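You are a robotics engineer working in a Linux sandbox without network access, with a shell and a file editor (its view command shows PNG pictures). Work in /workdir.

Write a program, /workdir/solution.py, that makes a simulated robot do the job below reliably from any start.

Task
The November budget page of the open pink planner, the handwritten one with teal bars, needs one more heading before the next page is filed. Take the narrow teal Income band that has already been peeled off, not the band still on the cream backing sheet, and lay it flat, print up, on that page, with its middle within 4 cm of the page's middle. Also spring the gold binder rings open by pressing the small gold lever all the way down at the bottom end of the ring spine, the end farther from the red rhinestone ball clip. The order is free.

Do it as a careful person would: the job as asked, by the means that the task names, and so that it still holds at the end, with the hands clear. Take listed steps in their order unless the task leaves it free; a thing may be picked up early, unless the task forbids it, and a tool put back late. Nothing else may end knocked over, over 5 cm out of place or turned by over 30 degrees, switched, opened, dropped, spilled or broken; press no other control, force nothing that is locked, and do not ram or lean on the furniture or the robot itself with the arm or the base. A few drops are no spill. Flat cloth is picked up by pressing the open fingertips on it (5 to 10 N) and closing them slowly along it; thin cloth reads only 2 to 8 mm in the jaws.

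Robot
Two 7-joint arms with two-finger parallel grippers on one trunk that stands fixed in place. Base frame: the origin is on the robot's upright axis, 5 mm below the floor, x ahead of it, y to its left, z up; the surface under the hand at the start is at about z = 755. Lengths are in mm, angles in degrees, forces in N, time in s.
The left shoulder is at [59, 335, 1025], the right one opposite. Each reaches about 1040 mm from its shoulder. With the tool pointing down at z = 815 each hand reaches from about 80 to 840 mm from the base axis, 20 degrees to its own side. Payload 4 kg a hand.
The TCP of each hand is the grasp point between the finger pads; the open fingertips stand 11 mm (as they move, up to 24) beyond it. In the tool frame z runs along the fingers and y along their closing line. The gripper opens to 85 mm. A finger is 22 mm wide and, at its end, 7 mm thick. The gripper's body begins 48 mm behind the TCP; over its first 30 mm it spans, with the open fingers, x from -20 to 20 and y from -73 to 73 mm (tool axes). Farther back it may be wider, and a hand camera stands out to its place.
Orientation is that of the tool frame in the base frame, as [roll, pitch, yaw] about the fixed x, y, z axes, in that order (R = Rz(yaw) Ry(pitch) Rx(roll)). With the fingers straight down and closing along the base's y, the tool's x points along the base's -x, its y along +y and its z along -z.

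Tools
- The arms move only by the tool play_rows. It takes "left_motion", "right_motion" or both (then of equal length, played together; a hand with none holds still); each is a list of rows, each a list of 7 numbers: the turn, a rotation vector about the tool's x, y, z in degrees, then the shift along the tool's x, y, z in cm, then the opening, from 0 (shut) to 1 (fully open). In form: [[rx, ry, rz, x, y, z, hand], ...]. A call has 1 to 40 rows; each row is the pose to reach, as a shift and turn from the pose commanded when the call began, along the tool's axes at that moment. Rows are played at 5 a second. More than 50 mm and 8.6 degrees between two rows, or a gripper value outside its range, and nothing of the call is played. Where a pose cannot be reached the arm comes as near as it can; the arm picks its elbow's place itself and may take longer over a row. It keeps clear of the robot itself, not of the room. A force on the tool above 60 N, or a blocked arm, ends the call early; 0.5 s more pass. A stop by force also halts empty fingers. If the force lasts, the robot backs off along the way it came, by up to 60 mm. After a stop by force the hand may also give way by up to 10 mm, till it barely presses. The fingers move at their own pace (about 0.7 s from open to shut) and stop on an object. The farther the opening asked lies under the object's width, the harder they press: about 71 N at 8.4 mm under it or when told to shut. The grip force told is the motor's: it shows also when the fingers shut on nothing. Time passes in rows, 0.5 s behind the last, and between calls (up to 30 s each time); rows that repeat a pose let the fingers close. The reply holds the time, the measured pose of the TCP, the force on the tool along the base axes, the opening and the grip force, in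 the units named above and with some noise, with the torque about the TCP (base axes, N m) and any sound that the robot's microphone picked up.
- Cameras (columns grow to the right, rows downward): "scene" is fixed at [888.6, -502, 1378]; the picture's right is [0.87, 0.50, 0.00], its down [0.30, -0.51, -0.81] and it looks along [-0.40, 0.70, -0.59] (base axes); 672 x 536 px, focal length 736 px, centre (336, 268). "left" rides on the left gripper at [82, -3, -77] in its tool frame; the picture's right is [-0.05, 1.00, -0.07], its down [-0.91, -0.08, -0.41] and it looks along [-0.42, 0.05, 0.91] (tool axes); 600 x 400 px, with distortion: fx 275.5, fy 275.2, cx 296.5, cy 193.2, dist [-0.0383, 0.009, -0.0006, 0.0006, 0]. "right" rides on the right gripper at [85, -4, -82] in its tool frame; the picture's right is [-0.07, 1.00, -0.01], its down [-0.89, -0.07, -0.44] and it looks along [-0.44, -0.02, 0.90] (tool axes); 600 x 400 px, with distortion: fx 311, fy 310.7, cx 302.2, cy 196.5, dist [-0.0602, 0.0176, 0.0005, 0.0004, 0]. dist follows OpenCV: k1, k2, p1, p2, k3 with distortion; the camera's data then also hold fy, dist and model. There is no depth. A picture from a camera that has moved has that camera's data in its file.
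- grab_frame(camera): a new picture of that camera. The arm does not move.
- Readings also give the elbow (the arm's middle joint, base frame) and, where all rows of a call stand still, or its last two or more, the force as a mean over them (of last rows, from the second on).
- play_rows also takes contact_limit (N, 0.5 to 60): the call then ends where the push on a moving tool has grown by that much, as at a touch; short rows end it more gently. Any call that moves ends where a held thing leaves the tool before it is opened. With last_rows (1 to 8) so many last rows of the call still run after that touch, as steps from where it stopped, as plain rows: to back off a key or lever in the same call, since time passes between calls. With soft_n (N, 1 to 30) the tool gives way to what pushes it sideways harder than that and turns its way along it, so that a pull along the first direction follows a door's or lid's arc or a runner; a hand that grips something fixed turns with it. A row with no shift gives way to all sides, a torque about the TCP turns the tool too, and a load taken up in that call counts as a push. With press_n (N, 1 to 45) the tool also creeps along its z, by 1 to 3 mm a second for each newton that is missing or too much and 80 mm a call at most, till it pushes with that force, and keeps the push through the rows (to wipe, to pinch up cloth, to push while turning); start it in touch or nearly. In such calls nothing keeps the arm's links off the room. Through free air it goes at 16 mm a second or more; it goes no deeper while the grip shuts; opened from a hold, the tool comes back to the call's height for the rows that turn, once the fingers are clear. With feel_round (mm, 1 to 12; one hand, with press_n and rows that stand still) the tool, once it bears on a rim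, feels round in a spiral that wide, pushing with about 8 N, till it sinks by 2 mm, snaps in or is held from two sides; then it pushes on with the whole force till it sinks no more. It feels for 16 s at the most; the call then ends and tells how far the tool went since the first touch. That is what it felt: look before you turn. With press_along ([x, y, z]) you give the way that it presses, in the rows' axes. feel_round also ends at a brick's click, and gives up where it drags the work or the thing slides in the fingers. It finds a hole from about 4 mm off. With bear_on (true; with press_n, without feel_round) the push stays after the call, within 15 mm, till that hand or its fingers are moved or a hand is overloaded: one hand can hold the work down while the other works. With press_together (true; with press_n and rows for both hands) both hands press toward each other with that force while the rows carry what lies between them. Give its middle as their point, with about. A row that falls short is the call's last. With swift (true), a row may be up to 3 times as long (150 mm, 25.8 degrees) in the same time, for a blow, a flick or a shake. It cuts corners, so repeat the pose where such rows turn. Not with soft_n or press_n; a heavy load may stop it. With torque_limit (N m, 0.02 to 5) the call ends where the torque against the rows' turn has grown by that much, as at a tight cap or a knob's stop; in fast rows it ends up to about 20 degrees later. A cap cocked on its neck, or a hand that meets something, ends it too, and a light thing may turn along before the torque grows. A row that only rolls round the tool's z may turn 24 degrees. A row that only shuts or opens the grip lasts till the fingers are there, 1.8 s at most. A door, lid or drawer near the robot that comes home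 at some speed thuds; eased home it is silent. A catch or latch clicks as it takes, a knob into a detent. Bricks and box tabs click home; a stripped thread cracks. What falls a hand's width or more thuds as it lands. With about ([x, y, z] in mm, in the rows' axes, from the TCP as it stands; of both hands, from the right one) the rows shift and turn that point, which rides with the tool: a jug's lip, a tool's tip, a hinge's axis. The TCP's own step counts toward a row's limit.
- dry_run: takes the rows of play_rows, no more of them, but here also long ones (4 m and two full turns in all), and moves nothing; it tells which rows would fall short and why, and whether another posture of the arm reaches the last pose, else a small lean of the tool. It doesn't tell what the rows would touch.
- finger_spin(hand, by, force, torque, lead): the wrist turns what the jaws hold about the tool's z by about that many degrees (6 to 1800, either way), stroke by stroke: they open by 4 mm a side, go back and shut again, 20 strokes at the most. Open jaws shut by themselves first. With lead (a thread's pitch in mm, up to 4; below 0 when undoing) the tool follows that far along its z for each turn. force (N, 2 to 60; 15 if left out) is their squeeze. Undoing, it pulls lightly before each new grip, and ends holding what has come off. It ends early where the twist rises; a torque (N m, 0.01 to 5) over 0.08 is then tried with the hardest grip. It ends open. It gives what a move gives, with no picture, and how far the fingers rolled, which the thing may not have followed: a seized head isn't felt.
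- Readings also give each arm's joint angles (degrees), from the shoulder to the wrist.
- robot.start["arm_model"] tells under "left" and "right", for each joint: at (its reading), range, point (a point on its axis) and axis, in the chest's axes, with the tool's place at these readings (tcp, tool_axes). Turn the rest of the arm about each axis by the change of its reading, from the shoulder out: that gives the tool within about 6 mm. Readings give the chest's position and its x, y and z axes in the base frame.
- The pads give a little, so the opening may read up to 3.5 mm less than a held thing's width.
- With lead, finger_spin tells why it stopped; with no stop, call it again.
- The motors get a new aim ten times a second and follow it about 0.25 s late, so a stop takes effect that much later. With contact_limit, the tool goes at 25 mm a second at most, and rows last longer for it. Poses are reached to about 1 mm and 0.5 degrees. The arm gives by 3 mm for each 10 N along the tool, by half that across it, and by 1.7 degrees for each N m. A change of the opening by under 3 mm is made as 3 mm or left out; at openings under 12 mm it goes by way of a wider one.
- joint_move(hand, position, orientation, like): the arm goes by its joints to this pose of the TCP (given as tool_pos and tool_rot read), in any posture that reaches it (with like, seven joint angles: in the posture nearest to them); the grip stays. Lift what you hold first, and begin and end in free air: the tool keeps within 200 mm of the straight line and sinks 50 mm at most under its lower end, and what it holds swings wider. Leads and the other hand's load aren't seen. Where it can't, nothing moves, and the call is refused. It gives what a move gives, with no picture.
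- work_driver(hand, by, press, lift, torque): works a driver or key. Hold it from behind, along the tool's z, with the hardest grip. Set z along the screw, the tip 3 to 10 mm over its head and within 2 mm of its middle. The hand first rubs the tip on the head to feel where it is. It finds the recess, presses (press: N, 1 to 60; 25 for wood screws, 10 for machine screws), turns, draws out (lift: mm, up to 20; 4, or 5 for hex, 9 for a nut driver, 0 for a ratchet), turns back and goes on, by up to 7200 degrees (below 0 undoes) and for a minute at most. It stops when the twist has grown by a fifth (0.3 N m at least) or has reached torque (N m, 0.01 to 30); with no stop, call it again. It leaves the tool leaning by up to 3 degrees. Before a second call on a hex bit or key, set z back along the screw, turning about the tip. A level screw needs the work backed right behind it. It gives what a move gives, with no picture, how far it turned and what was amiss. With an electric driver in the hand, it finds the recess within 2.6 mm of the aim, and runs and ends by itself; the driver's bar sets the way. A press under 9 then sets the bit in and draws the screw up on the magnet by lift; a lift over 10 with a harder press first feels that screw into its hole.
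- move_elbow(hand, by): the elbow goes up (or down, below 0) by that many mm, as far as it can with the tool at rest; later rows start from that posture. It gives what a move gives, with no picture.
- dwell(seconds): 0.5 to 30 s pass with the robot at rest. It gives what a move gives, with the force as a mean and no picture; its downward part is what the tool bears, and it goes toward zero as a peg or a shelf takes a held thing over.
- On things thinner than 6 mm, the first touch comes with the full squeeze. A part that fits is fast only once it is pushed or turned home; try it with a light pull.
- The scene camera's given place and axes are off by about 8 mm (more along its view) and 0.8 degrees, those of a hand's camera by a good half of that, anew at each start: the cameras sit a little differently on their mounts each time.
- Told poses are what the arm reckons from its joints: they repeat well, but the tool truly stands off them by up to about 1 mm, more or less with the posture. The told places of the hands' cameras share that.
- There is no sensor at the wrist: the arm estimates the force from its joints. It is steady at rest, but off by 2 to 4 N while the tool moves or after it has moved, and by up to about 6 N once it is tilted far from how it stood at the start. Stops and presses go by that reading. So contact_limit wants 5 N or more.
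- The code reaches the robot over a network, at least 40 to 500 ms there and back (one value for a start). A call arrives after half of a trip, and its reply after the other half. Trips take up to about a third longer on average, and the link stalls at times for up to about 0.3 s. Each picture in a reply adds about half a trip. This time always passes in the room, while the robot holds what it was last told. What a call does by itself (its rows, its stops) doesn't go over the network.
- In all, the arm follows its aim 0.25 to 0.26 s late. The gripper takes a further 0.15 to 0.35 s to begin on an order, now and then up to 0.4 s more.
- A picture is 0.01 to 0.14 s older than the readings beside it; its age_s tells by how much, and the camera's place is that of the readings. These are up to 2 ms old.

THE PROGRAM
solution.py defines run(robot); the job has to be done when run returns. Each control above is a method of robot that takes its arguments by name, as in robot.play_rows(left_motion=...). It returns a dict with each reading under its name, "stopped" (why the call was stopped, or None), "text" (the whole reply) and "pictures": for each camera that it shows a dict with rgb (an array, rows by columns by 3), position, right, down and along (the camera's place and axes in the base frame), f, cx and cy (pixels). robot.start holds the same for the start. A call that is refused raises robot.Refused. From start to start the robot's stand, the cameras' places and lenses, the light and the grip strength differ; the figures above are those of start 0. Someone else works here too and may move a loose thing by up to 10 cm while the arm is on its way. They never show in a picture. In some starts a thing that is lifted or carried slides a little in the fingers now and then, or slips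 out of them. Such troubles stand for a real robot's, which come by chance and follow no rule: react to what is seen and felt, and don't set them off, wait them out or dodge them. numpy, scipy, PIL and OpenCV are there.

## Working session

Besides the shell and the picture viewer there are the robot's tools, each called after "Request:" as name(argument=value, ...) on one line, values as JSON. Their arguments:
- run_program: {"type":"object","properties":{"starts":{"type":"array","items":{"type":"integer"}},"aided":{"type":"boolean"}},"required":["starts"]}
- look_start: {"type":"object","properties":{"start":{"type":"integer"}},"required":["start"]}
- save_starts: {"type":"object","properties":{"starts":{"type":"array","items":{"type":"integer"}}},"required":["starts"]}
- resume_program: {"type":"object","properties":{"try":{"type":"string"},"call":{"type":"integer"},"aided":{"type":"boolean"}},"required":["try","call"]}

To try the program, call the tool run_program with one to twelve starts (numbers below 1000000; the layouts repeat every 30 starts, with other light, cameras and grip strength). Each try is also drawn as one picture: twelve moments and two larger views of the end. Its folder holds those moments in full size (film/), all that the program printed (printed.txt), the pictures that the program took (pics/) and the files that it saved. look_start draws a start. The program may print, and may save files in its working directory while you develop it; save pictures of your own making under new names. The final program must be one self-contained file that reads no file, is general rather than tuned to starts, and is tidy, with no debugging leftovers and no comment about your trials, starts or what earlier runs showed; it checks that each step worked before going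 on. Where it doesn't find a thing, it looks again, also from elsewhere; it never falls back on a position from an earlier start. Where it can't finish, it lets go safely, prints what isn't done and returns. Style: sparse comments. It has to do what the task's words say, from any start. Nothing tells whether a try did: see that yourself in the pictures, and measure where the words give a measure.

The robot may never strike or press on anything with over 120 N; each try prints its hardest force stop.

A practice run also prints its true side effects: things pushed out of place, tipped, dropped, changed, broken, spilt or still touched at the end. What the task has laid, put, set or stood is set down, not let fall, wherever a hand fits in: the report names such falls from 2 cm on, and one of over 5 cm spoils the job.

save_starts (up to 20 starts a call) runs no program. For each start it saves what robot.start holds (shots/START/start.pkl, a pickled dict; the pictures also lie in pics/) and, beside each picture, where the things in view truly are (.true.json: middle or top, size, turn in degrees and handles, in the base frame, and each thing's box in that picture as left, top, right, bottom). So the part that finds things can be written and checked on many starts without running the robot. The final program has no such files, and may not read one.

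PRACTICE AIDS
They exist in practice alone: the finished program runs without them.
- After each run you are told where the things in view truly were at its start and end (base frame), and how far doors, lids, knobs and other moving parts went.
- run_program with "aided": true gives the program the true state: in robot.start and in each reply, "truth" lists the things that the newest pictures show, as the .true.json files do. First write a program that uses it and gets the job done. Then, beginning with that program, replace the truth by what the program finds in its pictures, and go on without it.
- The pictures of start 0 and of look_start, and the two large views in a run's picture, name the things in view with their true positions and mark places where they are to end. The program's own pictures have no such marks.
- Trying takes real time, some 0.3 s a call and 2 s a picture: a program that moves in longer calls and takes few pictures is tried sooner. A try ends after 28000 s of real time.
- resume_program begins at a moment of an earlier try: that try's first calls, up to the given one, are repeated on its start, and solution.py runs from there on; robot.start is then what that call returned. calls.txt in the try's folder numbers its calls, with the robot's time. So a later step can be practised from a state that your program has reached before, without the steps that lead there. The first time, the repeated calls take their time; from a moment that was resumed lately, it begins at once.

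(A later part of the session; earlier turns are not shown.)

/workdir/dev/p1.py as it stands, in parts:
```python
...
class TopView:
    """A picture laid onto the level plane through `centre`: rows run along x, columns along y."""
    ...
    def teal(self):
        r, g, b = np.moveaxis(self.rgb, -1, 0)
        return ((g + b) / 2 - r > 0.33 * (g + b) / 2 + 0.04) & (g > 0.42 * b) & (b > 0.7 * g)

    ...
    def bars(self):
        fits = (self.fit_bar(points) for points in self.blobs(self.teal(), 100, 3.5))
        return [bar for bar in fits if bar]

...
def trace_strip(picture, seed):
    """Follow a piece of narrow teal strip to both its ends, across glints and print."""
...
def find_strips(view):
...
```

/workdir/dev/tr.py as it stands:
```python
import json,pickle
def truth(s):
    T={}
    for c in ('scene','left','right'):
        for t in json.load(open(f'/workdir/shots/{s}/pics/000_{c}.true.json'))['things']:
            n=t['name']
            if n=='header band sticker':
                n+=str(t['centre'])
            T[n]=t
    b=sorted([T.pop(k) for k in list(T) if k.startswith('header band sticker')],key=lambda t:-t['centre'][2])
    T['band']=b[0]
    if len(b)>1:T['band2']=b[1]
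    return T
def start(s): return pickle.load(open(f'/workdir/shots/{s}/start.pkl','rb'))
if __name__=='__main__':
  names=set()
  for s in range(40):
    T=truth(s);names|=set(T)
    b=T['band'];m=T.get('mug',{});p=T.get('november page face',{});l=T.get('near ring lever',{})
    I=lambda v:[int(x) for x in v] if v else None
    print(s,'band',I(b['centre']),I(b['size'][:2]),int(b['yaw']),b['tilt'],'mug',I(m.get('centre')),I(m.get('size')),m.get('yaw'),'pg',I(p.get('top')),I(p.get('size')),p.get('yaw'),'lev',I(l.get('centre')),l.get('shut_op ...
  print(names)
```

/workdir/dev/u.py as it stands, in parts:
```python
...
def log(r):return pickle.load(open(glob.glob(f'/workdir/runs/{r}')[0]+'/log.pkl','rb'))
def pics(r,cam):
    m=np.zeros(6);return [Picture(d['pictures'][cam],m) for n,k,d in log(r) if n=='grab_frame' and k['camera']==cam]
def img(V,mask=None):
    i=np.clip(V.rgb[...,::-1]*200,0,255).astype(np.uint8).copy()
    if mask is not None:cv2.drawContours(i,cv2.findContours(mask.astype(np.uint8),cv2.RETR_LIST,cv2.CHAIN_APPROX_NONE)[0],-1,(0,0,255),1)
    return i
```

```bash
cd /workdir && cat dev/p1.py
```

```text
"""Open the planner's rings by their lever and lay the peeled teal band on the November page."""
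from dataclasses import dataclass

import cv2
import numpy as np
from scipy.optimize import least_squares
from scipy.spatial.transform import Rotation

UP = np.array([0.0, 0.0, 1.0])
TABLE_Z = 755.0        # rough, only to aim the first looks
BAND_LENGTH = 124.0    # rough, only to aim the first looks


def unit(v):
    return np.asarray(v) / np.linalg.norm(v)


def gap(a, b):
    return float(np.linalg.norm(a - b))


def heading(yaw):
    return np.array([np.cos(np.radians(yaw)), np.sin(np.radians(yaw)), 0.0])


def yaw_of(v):
    return float(np.degrees(np.arctan2(v[1], v[0])))


def tool_frame(yaw, pitch, roll=0.0):
    """Fingers point toward yaw and pitch degrees down; at roll 0 the camera is on their left."""
    z = heading(yaw) * np.cos(np.radians(pitch)) - UP * np.sin(np.radians(pitch))
    x = heading(yaw + 90)
    return np.c_[x, np.cross(z, x), z] @ Rotation.from_euler("z", roll, degrees=True).as_matrix()


# ---------------------------------------------------------------- vision

class Picture:
    """A white-balanced picture; `mount` is its camera's correction (turn, shift), refined in place."""

    def __init__(self, data, mount):
        self.mount = mount
        self.told_place = np.array(data["position"], float)
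        self.told_axes = np.c_[data["right"], data["down"], data["along"]]
        self.lens = np.array([[data["f"], 0, data["cx"]], [0, data.get("fy", data["f"]), data["cy"]], [0, 0, 1]])
        self.dist = np.array(data.get("dist", np.zeros(5)), float)
        rgb = np.asarray(data["rgb"], np.float32)
        flat = rgb[::3, ::3].reshape(-1, 3)
        low = flat.min(1)
        pale = flat[(low >= np.percentile(low, 55)) & (low <= np.percentile(low, 90))]
        white = np.maximum(np.median(pale, 0), 1)
        self.rgb = np.minimum(rgb / white, 255 / white.max())

    def pose(self, mount=None):
        mount = self.mount if mount is None else mount
        return (self.told_place + self.told_axes @ mount[3:],
                self.told_axes @ Rotation.from_rotvec(mount[:3], degrees=True).as_matrix())

    def project(self, points, mount=None):
        place, axes = self.pose(mount)
        p = (points - place) @ axes
        depth = np.maximum(p[..., 2], 1.0)
        x, y = np.clip(p[..., 0] / depth, -1.6, 1.6), np.clip(p[..., 1] / depth, -1.6, 1.6)
        k1, k2, p1, p2, k3 = self.dist
        r = x * x + y * y
        u = x * k + 2 * p1 * x * y + p2 * (r + 2 * x * x)
        v = y * k + 2 * p2 * x * y + p1 * (r + 2 * y * y)
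        return np.stack([u, v], -1) * self.lens[[0, 1], [0, 1]] + self.lens[:2, 2]

    def colours(self, points):
        """The colours at a grid of points; black outside the picture."""
        return cv2.remap(self.rgb, self.project(points).astype(np.float32), None, cv2.INTER_LINEAR)

    def hides(self, point):
        """True outside the picture and on the black grippers."""
        colour = self.colours(point[None, None])
        return colour.max() < 0.22 and np.ptp(colour) < 0.06

    def slide(self, points, anchor, normal=UP):
        """Move points along their lines of sight onto the plane through anchor."""
        place = self.pose()[0]
        rays = points - place
        return place + rays * (((anchor - place) @ normal) / (rays @ normal))[..., None]


@dataclass
class Bar:
    """A level rectangle; `whole` is False where an end is hidden or out of the picture."""
    centre: np.ndarray
    axis: np.ndarray
    length: float
    width: float
    whole: bool = True

    def ends(self, toward=None):
        axis = self.axis if toward is None or self.axis @ toward > 0 else -self.axis
        return self.centre + np.outer([-0.5, 0.5], axis * self.length)


class TopView:
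    """A picture laid onto the level plane through `centre`: rows run along x, columns along y."""

    def __init__(self, picture, centre, half, step=0.5):
        self.picture, self.step = picture, step
        self.origin = np.asarray(centre, float) - [half, half, 0]
        n = int(2 * half / step) + 1
        self.rgb = picture.colours(self.world(np.stack(np.mgrid[:n, :n], -1)))

    def world(self, cells):
        return self.origin + self.step * np.concatenate([cells, np.zeros_like(cells[..., :1])], -1)

    def disc(self, size):
        n = int(size / self.step) | 1
        return cv2.getStructuringElement(cv2.MORPH_ELLIPSE, (n, n))

    def blobs(self, mask, least_area, holes, threads=0.0):
        """The points of each patch, with holes and threads up to those sizes taken out."""
        mask = cv2.morphologyEx(mask.astype(np.uint8), cv2.MORPH_CLOSE, self.disc(holes))
        mask = cv2.morphologyEx(mask, cv2.MORPH_OPEN, self.disc(threads))
        count, labels, stats, _ = cv2.connectedComponentsWithStats(mask)
        return [self.world(np.argwhere(labels == i)) for i in range(1, count)
                if stats[i, cv2.CC_STAT_AREA] * self.step ** 2 >= least_area]

    def teal(self):
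        r, g, b = np.moveaxis(self.rgb, -1, 0)
        return ((g + b) / 2 - r > 0.33 * (g + b) / 2 + 0.04) & (g > 0.42 * b) & (b > 0.7 * g)

    def gold(self):
        r, g, b = np.moveaxis(self.rgb, -1, 0)
        return (g - b > 0.15 * g + 0.06) & (g > 0.66 * r) & (r > 0.9 * g)

    def bars(self):
        fits = (self.fit_bar(points) for points in self.blobs(self.teal(), 100, 3.5))
        return [bar for bar in fits if bar]

    def fit_bar(self, points):
        centre = points.mean(0)
        axis = np.linalg.eigh(np.cov((points - centre).T))[1][:, -1]
        for _ in range(2):
            side = np.cross(UP, axis)
            at, low, high = outline((points - centre) @ axis, (points - centre) @ side, 2 * self.step)
            width = np.median(high - low)
            even = abs(high - low - width) < max(0.2 * width, 1.5 * self.step)
            if even.mean() < 0.65 or even.sum() < 8:
                return None
            slope, offset = np.polyfit(at[even], (low + high)[even] / 2, 1)
            centre, axis = centre + offset * side, unit(axis + slope * side)
        across = (points - centre) @ np.cross(UP, axis)
        core = abs(across) < 0.4 * width + self.step / 2
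        if not core.any():
            return None
        _, low, high = outline(across[core], (points[core] - centre) @ axis, 2 * self.step)
        first, last = np.percentile(low, 30), np.percentile(high, 70)
        whole = not any(self.picture.hides(centre + at * axis) for at in (first - 4, last + 4))
        return Bar(centre + axis * (first + last) / 2, axis, last - first, width, whole)


def outline(along, across, step):
    """Slice points by `along`; gives each slice's place and its least and greatest `across`."""
    slices, index = np.unique(np.rint(along / step), return_inverse=True)
    low, high = np.full(len(slices), np.inf), np.full(len(slices), -np.inf)
    np.minimum.at(low, index, across)
    np.maximum.at(high, index, across)
    return slices * step, low, high


def find_rim(pictures, centre):
    """The mug's rim as the best circle in the level plane through centre: (middle, radius, score)."""
    field = 0
    for picture in pictures:
        view = TopView(picture, centre, 120, 1.0)
        smooth = cv2.GaussianBlur(view.rgb, (0, 0), 0.8)
        slope = np.gradient(smooth, axis=0) + 1j * np.gradient(smooth, axis=1)
        edges = (slope ** 2).mean(-1)
        field = field + edges / (abs(edges) + 0.02 ** 2) / len(pictures)
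    i, j = np.mgrid[-54:55, -54:55]
    radii, scores = np.arange(28, 52), []
    for radius in radii:
        ring = np.clip(1 - abs(np.hypot(i, j) - radius), 0, 1)
        kernel = ring / ring.sum() * np.exp(2j * np.arctan2(j, i))
        score = cv2.filter2D(field.real, -1, kernel.real) + cv2.filter2D(field.imag, -1, kernel.imag)
        scores.append(score[65:-65, 65:-65])
    scores = np.array(scores)
    k, i, j = np.unravel_index(scores.argmax(), scores.shape)
    wall = np.flatnonzero(scores[k:k + 6, i, j] > 0.5 * scores.max())[-1]
    return view.world(np.array([i + 65, j + 65])), float(radii[k] + wall), float(scores.max())


def trace_strip(picture, seed):
    """Follow a piece of narrow teal strip to both its ends, across glints and print."""
    along, across = np.arange(-150, 150.1, 0.5), np.arange(-9, 9.1, 0.5)
    centre, axis = seed.centre, seed.axis
    for _ in range(3):
        side = np.cross(UP, axis)
        r, g, b = np.moveaxis(picture.colours(centre + along[:, None, None] * axis + across[:, None] * side), -1, 0)
        teal = (g + b) / 2 - r
        contrast = teal[:, abs(across) < 2.6].mean(1) - np.maximum(teal[:, abs(across) > 7].min(1), 0)
        level = np.median(contrast[abs(along) < seed.length / 2])
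        on = np.flatnonzero(contrast > max(0.45 * level, 0.05))
        runs = np.split(on, np.flatnonzero(np.diff(along[on]) > 10) + 1)
        run = next((run for run in runs if len(run) > 40 and along[run[0]] < 0 < along[run[-1]]), None)
        if run is None:
            return None
        peak = teal[run].max(1, keepdims=True)
        inside = np.clip((teal[run] / peak - 0.3) / 0.4, 0, 1)
        widths = inside.sum(1) * 0.5
        even = abs(widths - np.median(widths)) <= np.percentile(abs(widths - np.median(widths)), 80)
        slope, offset = np.polyfit(along[run][even], (inside @ across / inside.sum(1))[even], 1)
        first, last = along[run[[0, -1]]]
        axis = unit(axis + slope * side)
        centre = centre + offset * side + axis * (first + last) / 2
    whole = not any(picture.hides(centre + way * ((last - first) / 2 + 4) * axis) for way in (-1, 1))
    return Bar(centre, axis, last - first + 0.5, float(np.median(widths)), whole)


def find_strips(view):
    strips = []
    for seed in sorted(view.bars(), key=lambda bar: -bar.length):
        strip = trace_strip(view.picture, seed) if seed.width < 13 and seed.length > 25 else None
        if strip and strip.width < 13 and 60 < strip.length < 165:
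            if all(gap(strip.centre, other.centre) > 5 for other in strips):
                strips.append(strip)
    return strips


def is_wide_bar(bar):
    return 20 < bar.width < 40 and 2 * bar.width < bar.length < 160


def band_hints(pictures):
    """Places of teal strips that lie across a round rim, likeliest first."""
    hints = [(find_rim([picture], strip.centre)[2], strip.centre) for picture in pictures
             for strip in find_strips(TopView(picture, [550, 0, TABLE_Z + 90], 420, 1.0))]
    return [centre for score, centre in sorted(hints, key=lambda hint: -hint[0]) if score > 0.52]


def page_hints(pictures):
    """Places of wide teal bars, longest first."""
    bars = [bar for picture in pictures
            for bar in TopView(picture, [600, 0, TABLE_Z + 12], 450, 1.0).bars() if is_wide_bar(bar)]
    return [bar.centre for bar in sorted(bars, key=lambda bar: -bar.length)]
```

```bash
cd /workdir && cat dev/p2.py dev/wrap.py
```

```text
def see_strip(picture, near, within=70):
    """The whole narrow teal strip closest to `near`, taken to lie at that height."""
    strips = [bar for bar in find_strips(TopView(picture, near, within + 70))
              if bar.whole and bar.length > 100 and gap(bar.centre, near) < within]
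    return min(strips, key=lambda bar: gap(bar.centre, near), default=None)


@dataclass
class Page:
    """The November page, known by its wide foot bar and the ring lever beside that bar."""
    foot: np.ndarray      # the bar's ends: at the spine, at the outer edge
    lever: np.ndarray

    @property
    def outward(self):
        return heading(yaw_of(self.foot[1] - self.foot[0]))

    @property
    def upward(self):
        side = np.cross(UP, self.outward)
        return side if side @ (self.foot[0] - self.lever) > 0 else -side

    @property
    def middle(self):
        return self.foot.mean(0) + gap(*self.foot) * (0.625 * self.upward + 0.05 * self.outward)

    def points(self):
        return np.vstack([self.foot, self.lever])

    def moved_to(self, bar):
        foot = bar.ends(self.outward)
        turn = Rotation.from_euler("z", yaw_of(foot[1] - foot[0]) - yaw_of(self.outward), degrees=True)
        return Page(foot, foot[0] + turn.apply(self.lever - self.foot[0]))


def see_lever(picture, near, within):
    view = TopView(picture, near, within + 20, 0.25)
    knobs = [points.mean(0) for points in view.blobs(view.gold(), 35, 7, 4.5)
             if np.ptp(points, axis=0).max() < 24]
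    return min((knob for knob in knobs if gap(knob, near) < within), key=lambda knob: gap(knob, near), default=None)


def foot_bars(picture, near):
    return [bar for bar in TopView(picture, near, 220).bars()
            if is_wide_bar(bar) and bar.whole and 3.6 < bar.length / bar.width < 5]


def see_page(picture, near):
    """The page whose foot bar lies near `near`. The lever is the gold knob off one of the bar's corners."""
    for bar in foot_bars(picture, near):
        for foot in (bar.ends(), bar.ends()[::-1]):
            outward = unit(foot[1] - foot[0])
            for side in (np.cross(UP, outward), np.cross(outward, UP)):
                lever = see_lever(picture, foot[0] + bar.length * (0.25 * side - 0.11 * outward) - 3 * UP, 10)
                if lever is not None:
                    return Page(foot, lever)
    return None


def ring_arches(picture, page):
    """How much gold crosses the spine above the pages: little once the rings stand apart."""
    line = page.lever + 10 * UP + np.arange(15, 85, 0.5)[:, None] * page.upward
    _, g, b = picture.colours(line[None])[0].T
    return float(np.percentile(g - b, 95) - np.median(g - b))


def see_held(picture, tool_pos, tool_rot, ends):
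    """The band's ends (held, free) in the tool's axes, from the part that sticks out of the jaws."""
    guess = tool_pos + ends @ tool_rot.T
    found = []
    for strip in find_strips(TopView(picture, guess.mean(0), 110)):
        inner, free = (picture.slide(strip.ends(guess[1] - guess[0]), tool_pos, tool_rot[:, 1]) - tool_pos) @ tool_rot
        if gap(inner, [-FINGER_WIDTH / 2, 0, GRASP_DEPTH]) < 30:
            found.append(np.array([free + gap(*ends) * unit(inner - free), free]))
    return min(found, key=lambda seen: gap(seen, ends), default=None)


def triangulate(sightings, calibrate=True):
    """Points seen in several pictures of one camera; refines that camera's mount along with them.

    Gives None where the pictures disagree, as when the thing was moved in between.
    """
    sightings = [(picture, picture.project(points), points) for picture, points in sightings]
    while len(sightings) >= (4 if calibrate else 2):
        mount, guess = sightings[-1][0].mount, sightings[-1][2]

        def misses(x):
            return np.array([picture.project(x[6:].reshape(-1, 3), x[:6]) - pixels
                             for picture, pixels, _ in sightings])

        def residuals(x):
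            prior = x[:6] / np.repeat([0.4, 4.0], 3) if calibrate else 100 * (x[:6] - mount)
            return np.r_[misses(x).ravel() / 0.6, prior]

        x = least_squares(residuals, np.r_[mount, guess.ravel()]).x
        worst = np.linalg.norm(misses(x), axis=2).max(1)
        note("tri", x[:6], x[6:], worst)
        if worst.max() < 2.5:
            mount[:] = x[:6]
            return x[6:].reshape(-1, 3)
        del sightings[worst.argmax()]
    return None


# ---------------------------------------------------------------- motion

class Trouble(Exception):
    """A step did not work out."""


class Arm:
    def __init__(self, robot, hand):
        self.robot, self.hand = robot, hand
        self.mount = np.zeros(6)
        self.read(robot.start)
        self.grip = min(robot.start[f"{hand}_grip_width"] / 85, 1.0)
        self.shoulder = np.add(robot.start["chest position"], robot.start["arm_model"][hand]["point"][1])
        place, axes = Picture(robot.start["pictures"][hand], self.mount).pose()
        self.eye = self.rot.T @ (place - self.pos)
        self.sight = self.rot.T @ axes @ unit([0, -0.18, 1])    # a line of sight clear of the fingers

    def read(self, reply):
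        self.pos = np.array(reply[f"{self.hand}_tool_pos"], float)
        self.rot = Rotation.from_euler("xyz", reply[f"{self.hand}_tool_rot"], degrees=True).as_matrix()
        self.force = np.array(reply[f"{self.hand}_contact_force"], float)
        return reply

    def is_at(self, pos, rot):
        return gap(pos, self.pos) < 5 and Rotation.from_matrix(rot.T @ self.rot).magnitude() < np.radians(2.5)

    def move(self, pos=None, rot=None, grip=None, step=35.0, rest=0, **options):
        """Go in a straight line, `step` mm a row."""
        shift = np.zeros(3) if pos is None else self.rot.T @ (pos - self.pos)
        turn = np.zeros(3) if rot is None else Rotation.from_matrix(self.rot.T @ rot).as_rotvec(degrees=True)
        self.grip = self.grip if grip is None else grip
        count = int(np.clip(np.ceil(max(np.linalg.norm(shift) / step, np.linalg.norm(turn) / 7.5)), 1, 40 - rest))
        rows = [np.r_[turn * k / count, shift * k / count / 10, self.grip].tolist() for k in range(1, count + 1)]
        return self.read(self.robot.play_rows(**{f"{self.hand}_motion": rows + rows[-1:] * rest}, **options))

    def repose(self, pos, rot, posture):
        """Go through free air into the posture nearest to the given joint angles."""
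        try:
            self.read(self.robot.joint_move(
                hand=self.hand, position=pos.tolist(), like=[float(angle) for angle in posture],
                orientation=Rotation.from_matrix(rot).as_euler("xyz", degrees=True).tolist()))
        except self.robot.Refused as why:
            note("refused", str(why))
            self.move(pos, rot)

    def reach(self, pos, rot, **options):
        """Move through free air, changing posture if the straight way falls short."""
        self.move(pos, rot, **options)
        if not self.is_at(pos, rot):
            self.repose(pos, rot, EASY_POSTURE)
        if not self.is_at(pos, rot):
            raise Trouble(f"the {self.hand} hand cannot reach {np.rint(pos)}")

    def look(self):
        return Picture(self.robot.grab_frame(camera=self.hand)["pictures"][self.hand], self.mount)

    def face(self, target, distance, pitch, roll, swing=0.0, repose=False):
        """Aim the hand's camera at target, turned by `swing` off the line from the shoulder."""
        rot = tool_frame(yaw_of(target - self.shoulder) + swing, pitch, roll)
        pos = target - rot @ (self.eye + distance * self.sight)
        if repose:
            twist = roll - 90 if self.hand == "left" else 90 - roll
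            self.repose(pos, rot, EASY_POSTURE[:6] + [twist])
        else:
            self.move(pos, rot, grip=1.0)


# ---------------------------------------------------------------- the job

FINGERTIP = 22.5       # shut fingertips beyond the TCP
FINGER_THICKNESS = 7.0
FINGER_WIDTH = 22.0
GRASP_DEPTH = 12.0     # the band's centre line beyond the TCP
LAY_PITCH = 52.0
PRESS_PITCH = 75.0
EASY_POSTURE = [15, 45, -25, 80, 20, 50, 0]
LEVEL_POSTURE = [60, 55, -25, 110, 110, 90, -65]
SEARCH_SPOTS = [(600, 50), (750, -150), (750, 200), (450, 250), (450, -150)]


class Job:
    def __init__(self, robot):
        self.robot = robot
        self.left, self.right = Arm(robot, "left"), Arm(robot, "right")
        self.first_pictures = [Picture(data, np.zeros(6)) for data in robot.start["pictures"].values()]
        self.page = None

    def search(self, arm, known, hints, measure, what):
        """Follow up hints from the first pictures, then from new ones taken from elsewhere."""
        def looks():
            yield known or hints(self.first_pictures)
            yield hints([Picture(self.robot.grab_frame(camera="scene")["pictures"]["scene"], np.zeros(6)), arm.look()])
            for x, y in SEARCH_SPOTS:
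                arm.face(np.array([x, y, TABLE_Z]), 400, 65, 90)
                yield hints([arm.look()])

        for places in looks():
            found = measure(places[0]) if places else None
            if found:
                return found
        raise Trouble(f"{what} was not found")

    def park(self, arm):
        """Lift the hand and take it to its own side."""
        arm.move(arm.pos + UP * max(TABLE_Z + 250 - arm.pos[2], 0))
        side = np.sign(arm.shoulder[1])
        arm.move(np.array([520, 330 * side, TABLE_Z + 270]), tool_frame(0, 70, 90 + 60 * side), grip=1.0)

    def measure_page(self, near):
        arm, sightings = self.right, []
        arm.face(near, 320, 60, -40)
        for view in [None, (240, 70, -30), (230, 55, 30, -20), (220, 68, 100), (240, 60, 170, 15)]:
            if view:
                arm.face(0.7 * near + 0.3 * page.lever, *view)
            picture = arm.look()
            seen = see_page(picture, near)
            if seen:
                page, near = seen, seen.foot.mean(0)
                sightings.append((picture, page.points()))
            elif not sightings:
                return None
        points = triangulate(sightings)
        return None if points is None else Page(points[:2], points[2])

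    def open_rings(self):
        arm, forces = self.right, [18, 30, 45]
        for _ in range(5):
            known = [self.page.foot.mean(0)] if self.page else []
            self.page = page = self.search(arm, known, page_hints, self.measure_page, "the November page")
            note("page", page.lever, page.middle)
            # The fingertips' far edge goes just past the lever's middle, short of the pages.
            rot = tool_frame(yaw_of(page.upward), PRESS_PITCH)
            touch = page.lever + 2 * page.upward - rot @ [0, FINGER_THICKNESS, FINGERTIP]
            hover = touch + 60 * UP - 15 * page.upward
            arm.reach(hover, rot, grip=0.0)
            before = arm.look()
            if see_lever(before, page.lever, 2.5) is None:
                continue
            if not arm.move(touch + 9 * UP, rot, step=5, contact_limit=10)["stopped"]:
                arm.move(touch - 22 * UP, rot, step=1.2, contact_limit=forces.pop(0))
            arm.move(hover, rot, step=15)
            after = arm.look()
            note("arches", ring_arches(before, page), ring_arches(after, page), see_lever(after, page.lever - 4 * UP, 5))
            if see_lever(after, page.lever - 4 * UP, 5) is not None and ring_arches(after, page) < 0.08:
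                return
            if not forces:
                break
        raise Trouble("the rings did not spring open")

    def measure_band(self, near):
        arm, sightings = self.left, []
        arm.face(near, 310, 70, 210, repose=True)
        for view in [None, (210, 75, 200), (200, 60, 120, 20), (200, 80, 20), (290, 52, 90, -45)]:
            if view:
                arm.face(near, *view)
            picture = arm.look()
            seen = see_strip(picture, near, 60 if sightings else 130)
            if seen:
                toward = sightings[0][1][1] - sightings[0][1][0] if sightings else None
                near = seen.centre
                sightings.append((picture, seen.ends(toward)))
            elif not sightings:
                return None
        ends = triangulate(sightings)
        if ends is None:
            return None
        band = Bar(ends.mean(0), heading(yaw_of(ends[1] - ends[0])), gap(*ends), 8.0)
        rim, radius, score = find_rim([picture for picture, _ in sightings], band.centre)
        return (band, rim, radius) if score > 0.6 else None

    def band_in_place(self, band):
        seen = see_strip(self.left.look(), band.centre)
        return seen is not None and abs(seen.ends(band.axis) - band.ends()).max() < 3

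    def take_band(self):
        """Pinch the overhanging end by its faces; gives the band's ends in the tool's axes."""
        arm, known = self.right, []
        for _ in range(4):
            self.park(arm)
            band, rim, radius = self.search(self.left, known, band_hints, self.measure_band, "the peeled band")
            known = [band.centre]
            along = band.axis * np.sign(band.axis[1])
            forward = np.cross(along, UP)
            free, end = band.ends(along)
            behind = max((rim - band.centre) @ forward - (FINGERTIP - GRASP_DEPTH), 0)
            room = (end - rim) @ along - np.sqrt(max(radius ** 2 - behind ** 2, 0))
            inset = np.clip(room - FINGER_WIDTH / 2 - 6, 0, 16)
            note("band", band.centre, yaw_of(along), band.length, rim, radius, room, inset)
            rot = tool_frame(yaw_of(forward), 0)
            grasp = end - inset * along - GRASP_DEPTH * forward
            ends = (np.array([end, free]) - grasp) @ rot
            grasp = grasp + 1.5 * UP
            ready = grasp - 50 * forward
            arm.repose(ready + 120 * UP - 60 * along, tool_frame(yaw_of(forward), 20), LEVEL_POSTURE)
            arm.move(ready + 60 * UP, rot, grip=0.35)
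            if self.band_in_place(band):
                arm.move(ready, rot, step=15)
                if self.band_in_place(band):
                    arm.move(grasp, rot, step=8, contact_limit=10)
                    if arm.is_at(grasp, rot):
                        arm.move(grip=0.0, rest=2)
                        arm.move(grasp + 40 * UP, rot, step=10)
                        held = see_held(self.left.look(), arm.pos, arm.rot, ends)
                        note("held", ends, held)
                        if held is not None and abs(held[1, 0] - ends[1, 0]) < 13:
                            return held
                    arm.move(arm.pos - 50 * forward, rot, grip=0.35, step=8)
                arm.move(ready + 60 * UP, rot, step=15)
            self.park(self.left)
        raise Trouble("the band could not be taken")

    def lay_band(self, held):
        arm, page = self.right, self.page
        swing = yaw_of(-page.outward) - yaw_of(page.middle - self.left.shoulder)
        self.left.face(page.middle - 30 * page.upward + 30 * UP, 340, 45, 90, swing)
        arm.move(arm.pos + 75 * UP, step=20)
        rot = tool_frame(yaw_of(page.upward), LAY_PITCH)
        arm.reach(page.middle - rot @ held.mean(0) + 120 * UP - 110 * page.upward, rot)
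        picture = self.left.look()
        note("page again", [bar.centre - page.foot.mean(0) for bar in foot_bars(picture, page.foot.mean(0))],
             see_held(picture, arm.pos, arm.rot, held))
        spot = page.middle - 2 * page.upward - rot @ held.mean(0)
        arm.move(spot + 35 * UP, rot, step=20)
        arm.move(spot, rot, step=1.5, contact_limit=6)
        note("down", arm.pos - spot, arm.force)
        self.left.look()
        arm.move(arm.pos + 3 * UP)
        arm.move(grip=0.16, rest=3)
        arm.move(arm.pos - 25 * page.upward + 5 * UP, step=5)
        arm.move(spot + 120 * UP - 110 * page.upward, rot)
        note("laid", see_strip(self.left.look(), page.middle))


def run(robot):
    job = Job(robot)
    try:
        job.open_rings()
        job.lay_band(job.take_band())
    except Trouble as why:
        print(why)


import pickle as _pickle
_LOG = []
def note(*a):
    import copy; _LOG.append(("note", copy.deepcopy([vars(x) if isinstance(x, (Bar, Page)) else x for x in a]), None))
class _Spy:
    def __init__(s, r): s._r = r; s.start = r.start; s.Refused = r.Refused; _LOG.append(("start", {}, r.start))
    def __getattr__(s, n):
        def f(**k):
            try: d = getattr(s._r, n)(**k)
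            except s.Refused as e:
                note("REFUSED", n, str(e)); raise
            _LOG.append((n, k, d)); return d
        return f
_run = run
def run(robot):
    try: _run(_Spy(robot))
    finally: _pickle.dump(_LOG, open("log.pkl", "wb"))
```

```bash
cd /workdir && cat dev/u.py dev/show.py dev/pm.py dev/t4.py; ls runs | tail -20; ls runs/009_start9 runs/009_start9/pics; cat runs/009_start9/printed.txt
```

```text
import sys,glob,pickle;sys.path.insert(0,'/workdir/dev')
from tr import *;from mont import mont
exec(open('/workdir/dev/p1.py').read()+open('/workdir/dev/p2.py').read())
from show import F
def note(*a):pass
def log(r):return pickle.load(open(glob.glob(f'/workdir/runs/{r}')[0]+'/log.pkl','rb'))
def pics(r,cam):
    m=np.zeros(6);return [Picture(d['pictures'][cam],m) for n,k,d in log(r) if n=='grab_frame' and k['camera']==cam]
def img(V,mask=None):
    i=np.clip(V.rgb[...,::-1]*200,0,255).astype(np.uint8).copy()
    if mask is not None:cv2.drawContours(i,cv2.findContours(mask.astype(np.uint8),cv2.RETR_LIST,cv2.CHAIN_APPROX_NONE)[0],-1,(0,0,255),1)
    return i
import sys,glob,pickle,numpy as np
np.set_printoptions(precision=1,suppress=True,linewidth=250)
def F(x):
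    if isinstance(x,dict):return '{'+' '.join(F(v) for v in x.values())+'}'
    if isinstance(x,np.ndarray):return '['+' '.join(f'{v:.1f}' for v in x.ravel())+']'
    if isinstance(x,float):return f'{x:.2f}'
    return str(x)
def extra(d):return [l for l in d['text'].split('\n') if not l.startswith(('left_','right_','clock','chest','taken','left joints','right joints'))]
if __name__=='__main__':
  for r in sorted(glob.glob(f'/workdir/runs/{sys.argv[1]}')):
    print('==',r);v=len(sys.argv)>2;i=0
    for n,k,d in pickle.load(open(r+'/log.pkl','rb')):
        if n=='note':
            if k[0]=='tri':k=['tri',k[-1]]
            print('  #',*map(F,k));continue
        if n=='start':continue
        i+=1
        if 'clock' not in d:continue
        h=k.get('hand') or ('left' if 'left_motion' in k else 'right')
        if v or extra(d):print(i,n[:5],h[0],d['clock'],np.rint(d[h+'_tool_pos']).astype(int),np.rint(d[h+'_joint angles']).astype(int),*[e.replace('the force on the tool changed by as much as was asked','CONTACT').split('; the commanded pose')[0][:170] for e in extra(d)])
import sys,glob;sys.path.insert(0,'/workdir/dev')
from mont import *
r=glob.glob(f'/workdir/runs/{sys.argv[1]}*')[0];cols=int(sys.argv[2]);sc=float(sys.argv[3])
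fs=sorted(glob.glob(r+'/pics/*.png'))[3:]
if len(sys.argv)>4: fs=eval('fs['+sys.argv[4]+']')
ims=[]
for f in fs:
    i=cv2.imread(f);cv2.putText(i,f.split('/')[-1][:-4],(5,20),0,0.6,(0,0,255),2);ims.append(i)
mont(ims,cols,'/workdir/dev/a.png',sc)
from u import *
for r in sys.argv[1:]:
    last=None;i=0
    for n,k,d in log(r):
        if n in('note','start'):continue
        i+=1
        m=[t for t in d.get('truth',[]) if t['name']=='mug']
        if m and m[0]['centre']!=last:
            last=m[0]['centre'];print(r,i,n,last,m[0]['size'],d.get('right_tool_pos'),d.get('right_contact_force'),d.get('right_joint angles'))
005_start0
006_start0
006_start1
006_start2
006_start4
006_start5
007_start2
007_start20
007_start23
008_start2
008_start20
008_start23
009_start1
009_start3
009_start4
009_start5
009_start6
009_start7
009_start8
009_start9
runs/009_start9:
calls.txt
film
film.png
log.pkl
pics
printed.txt
solution.py

runs/009_start9/pics:
000_left.json
000_left.png
000_right.json
000_right.png
000_scene.json
000_scene.png
002_right.json
002_right.png
004_right.json
004_right.png
007_right.json
007_right.png
009_right.json
009_right.png
012_right.json
012_right.png
015_right.json
015_right.png
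020_right.json
020_right.png
026_left.json
026_left.png
028_left.json
028_left.png
031_left.json
031_left.png
033_left.json
033_left.png
036_left.json
036_left.png
040_left.json
040_left.png
042_left.json
042_left.png
047_left.json
047_left.png
058_left.json
058_left.png
059_scene.json
059_scene.png
060_left.json
060_left.png
063_left.json
063_left.png
065_left.json
065_left.png
068_left.json
068_left.png
070_left.json
070_left.png
073_left.json
073_left.png
the peeled band was not found
```

```bash
cd /workdir && python3 dev/show.py '009_start9' v | sed -n 1,200p | tail -50; cd dev; python3 - <<'E'
from u import *
i=0
for n,k,d in log('009_start9'):
    if n in('note','start'):continue
    i+=1
    if 38<i<60:
        m=[t for t in d.get('truth',[]) if 'band' in t['name'] or 'income' in t['name'].lower()]
        print(i,n,[(t['name'],t.get('centre'),t.get('turn')) for t in m],d.get('right_grip_width'),d.get('right_grasp_force'))
E
python3 -c "
import cv2,numpy as np
a=[cv2.imread('/workdir/runs/009_start9/pics/%s_left.png'%n) for n in ('042','047')]
cv2.imwrite('/workdir/dev/a.png',cv2.resize(np.vstack(a),None,fx=1.6,fy=1.6))"
```

```text
== /workdir/runs/009_start9
1 play_ r 2.0 [560 -20 969] [  7  29 -35  98  33  32 105]
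3 play_ r 3.7 [635 -22 915] [ 11  43 -31  78  30  46 103]
5 play_ r 6.8 [566 -21 875] [ 56  35  24 108  18   8  13]
7 play_ r 9.2 [578 -12 879] [ 37  36   9  93 -10  29  -3]
9 play_ r 11.8 [578 -13 900] [ 31  33   6 100 -37  23 -29]
  # tri [0.4 0.1 0.2 0.3 0.2]
  # page [665.7 -30.3 756.5] [716.4 96.0 761.3]
11 play_ r 17.1 [644 -44 836] [ 15  49 -19  76  18  43  85]
13 play_ r 20.0 [657 -36 786] [ 16  55 -18  74  20  39  84]
14 play_ r 24.2 [655 -37 777] [ 17  55 -17  75  20  37  83] heard: click stopped in row 18 (right hand): CONTACT
15 play_ r 25.8 [645 -44 835] [ 15  49 -19  76  19  43  84]
  # arches 0.30 0.01 [664.7 -30.3 752.5]
17 play_ r 27.5 [ 645  -44 1006] [ 14  40 -23  60  15  67  88]
18 play_ r 29.9 [ 520 -330 1024] [ -9   9 -10 104   2  46  58]
19 joint l 47.3 [ 367  122 1047] [ 27  -4  -5 114  -4  50 129]
21 play_ l 48.9 [405 133 962] [ 25   9  -3 116  -3  41 120]
23 play_ l 53.3 [324 108 922] [ 58   4   1 141  61  22 -65]
25 play_ l 56.5 [379  51 956] [ 45  15   4 108   0  47 -75]
27 play_ l 61.1 [377 215 992] [-14   8   0 123 -44  61 121]
  # tri [0.2 0.2 0.3 0.2 0.4]
  # band [419.4 78.1 833.7] 89.85 123.44 [419.4 67.1 833.7] 42.00 30.72 13.72
29 joint r 68.5 [357  66 956] [ 66  46 -33 115  90  93 -66]
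30 play_ r 69.7 [358 127 896] [ 84  66 -11 100  94 100 -76]
32 play_ r 71.5 [357 126 835] [ 84  74 -10  96  94  99 -80]
34 play_ r 74.3 [408 125 835] [ 80  74  -7  96  99  96 -79]
35 play_ r 76.1 [408 126 835] [ 80  74  -8  96  99  95 -79]
36 play_ r 77.7 [407 126 875] [ 80  69  -8  99  98  95 -77]
  # held [13.7 0.0 12.0 -109.7 0.0 12.0] None
38 play_ r 79.8 [357 127 876] [ 84  69 -11  99  94 100 -77]
39 play_ r 80.8 [358 126 895] [ 84  66 -11 101  94 100 -76]
40 play_ l 81.6 [ 376  215 1005] [-14   6   0 122 -43  63 118]
41 play_ l 84.1 [ 520  330 1024] [  1   9   2 104  -1  47  61]
42 play_ r 85.5 [ 358  126 1005] [ 83  52 -12 104  93  99 -65]
43 play_ r 89.8 [ 520 -329 1025] [-27  11 -32 104  10  47  52]
44 joint l 94.8 [ 364  150 1036] [ 21  -6  -6 118  -5  48 130]
48 play_ l 100.5 [ 474   82 1036] [ 28   9  -5 104   4  42  -6]
50 play_ l 103.3 [ 629 -102 1036] [35 40 -6 55  6 60 -6]
52 play_ l 106.2 [ 622  195 1036] [13 21 -1 88  1 46 -3]
54 play_ l 109.6 [ 321  246 1036] [ 18 -21  -3 130   4  47 -10]
56 play_ l 113.3 [ 349  -70 1036] [ 33  12 -26 102  12  43 -13]
39 play_rows [('header band sticker', [388.0, 69.0, 855.0], None), ('header band sticker', [509.0, -92.0, 747.0], None)] 30.0 0.1
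40 play_rows [('header band sticker', [387.0, 68.0, 854.0], None), ('header band sticker', [509.0, -92.0, 747.0], None)] 30.0 0.0
41 play_rows [('header band sticker', [347.0, 13.0, 746.0], None)] 30.0 0.1
42 play_rows [('header band sticker', [347.0, 13.0, 746.0], None)] 30.0 0.1
43 play_rows [('header band sticker', [347.0, 13.0, 746.0], None)] 84.6 0.0
44 joint_move [('header band sticker', [347.0, 13.0, 746.0], None), ('header band sticker', [509.0, -92.0, 747.0], None)] 84.6 0.0
45 grab_frame [('header band sticker', [347.0, 13.0, 746.0], None), ('header band sticker', [509.0, -92.0, 747.0], None)] None None
46 grab_frame [('header band sticker', [347.0, 13.0, 746.0], None), ('header band sticker', [509.0, -92.0, 747.0], None)] None None
47 grab_frame [('header band sticker', [347.0, 13.0, 746.0], None), ('header band sticker', [509.0, -92.0, 747.0], None)] None None
48 play_rows [('header band sticker', [347.0, 13.0, 746.0], None), ('header band sticker', [509.0, -92.0, 747.0], None)] 84.6 0.0
49 grab_frame [('header band sticker', [347.0, 13.0, 746.0], None), ('header band sticker', [509.0, -92.0, 747.0], None)] None None
50 play_rows [('header band sticker', [347.0, 13.0, 746.0], None), ('header band sticker', [509.0, -92.0, 747.0], None)] 84.6 0.1
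51 grab_frame [('header band sticker', [347.0, 13.0, 746.0], None), ('header band sticker', [509.0, -92.0, 747.0], None)] None None
52 play_rows [('header band sticker', [347.0, 13.0, 746.0], None)] 84.6 0.1
53 grab_frame [('header band sticker', [347.0, 13.0, 746.0], None)] None None
54 play_rows [('header band sticker', [347.0, 13.0, 746.0], None), ('header band sticker', [509.0, -92.0, 747.0], None)] 84.6 0.2
55 grab_frame [('header band sticker', [347.0, 13.0, 746.0], None), ('header band sticker', [509.0, -92.0, 747.0], None)] None None
56 play_rows [('header band sticker', [347.0, 13.0, 746.0], None), ('header band sticker', [509.0, -92.0, 747.0], None)] 84.6 0.0
57 grab_frame [('header band sticker', [347.0, 13.0, 746.0], None), ('header band sticker', [509.0, -92.0, 747.0], None)] None None
```

View /workdir/dev/a.png

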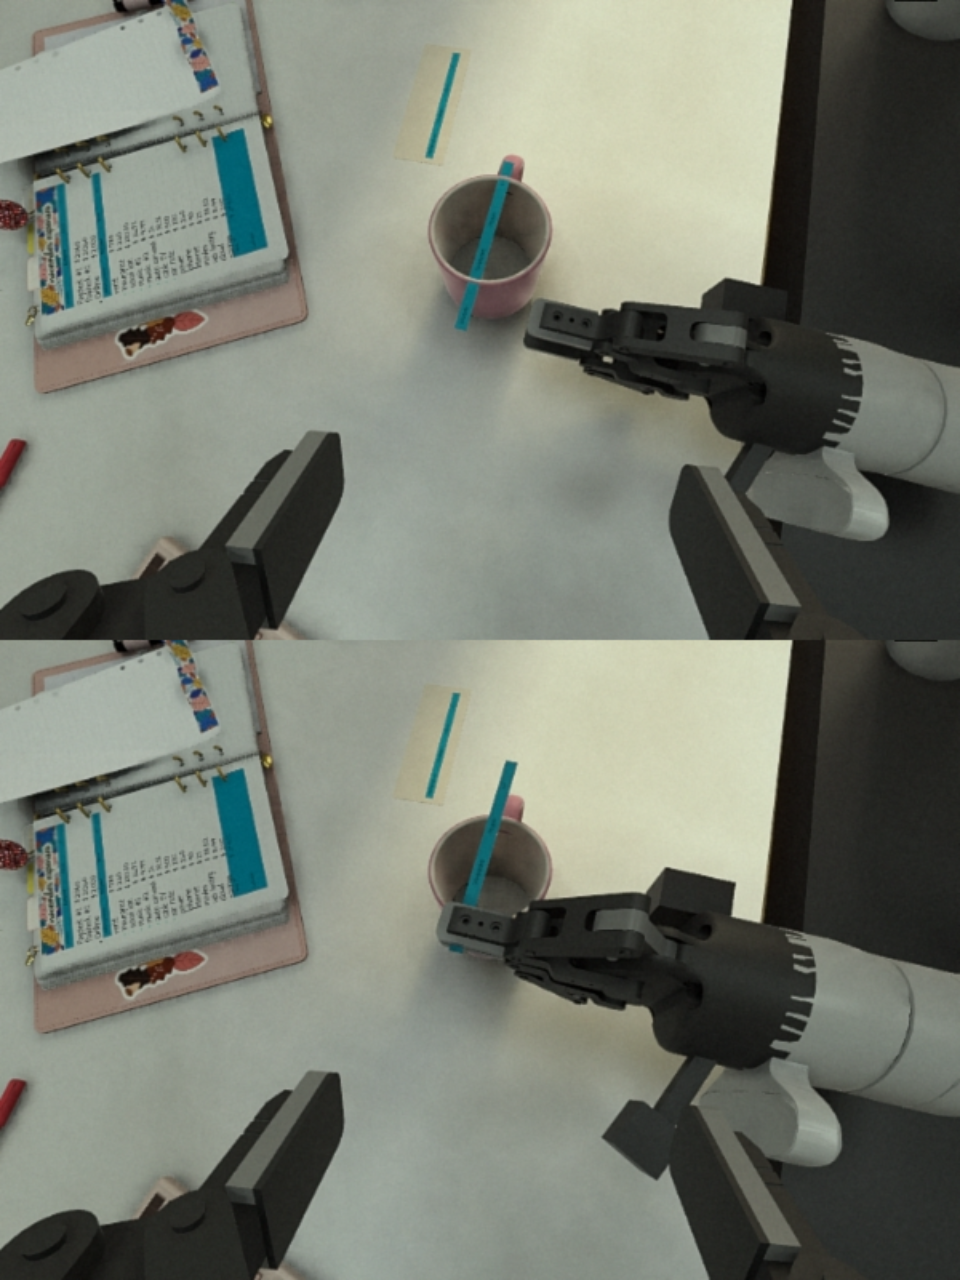

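```bash
cd /workdir/dev; cat > t5.py <<'E'
from u import *
L=log('009_start9')
P=pics('009_start9','left')
i=0
for n,k,d in L:
    if n=='note' and k[0]=='tri': mount=k[1]
    if n in('note','start'):continue
    i+=1
    if i==36: pos=np.array(d['right_tool_pos']);rot=Rotation.from_euler('xyz',d['right_tool_rot'],degrees=True).as_matrix()
p=P[7];p.mount[:]=mount
ends=np.array([[13.7,0,12],[-109.7,0,12]])
guess=pos+ends@rot.T
V=TopView(p,guess.mean(0),110)
print(guess)
for b in V.bars():print('bar',b,trace_strip(p,b))
print(find_strips(V))
cv2.imwrite('a.png',cv2.resize(img(V,V.teal()),None,fx=2,fy=2))
E
python3 t5.py
```

```text
[[419.4 140.1 875.3]
 [419.2  16.7 875.5]]
bar Bar(centre=array([462.6,  13.9, 875.4]), axis=array([-0.1,  1. ,  0. ]), length=np.float64(77.23448729405561), width=np.float64(3.059282040560805), whole=True) Bar(centre=array([462.6,  13.9, 875.4]), axis=array([-0.1,  1. ,  0. ]), length=np.float64(77.5), width=3.9337830543518066, whole=True)
[Bar(centre=array([462.6,  13.9, 875.4]), axis=array([-0.1,  1. ,  0. ]), length=np.float64(77.5), width=3.9337830543518066, whole=True)]
```

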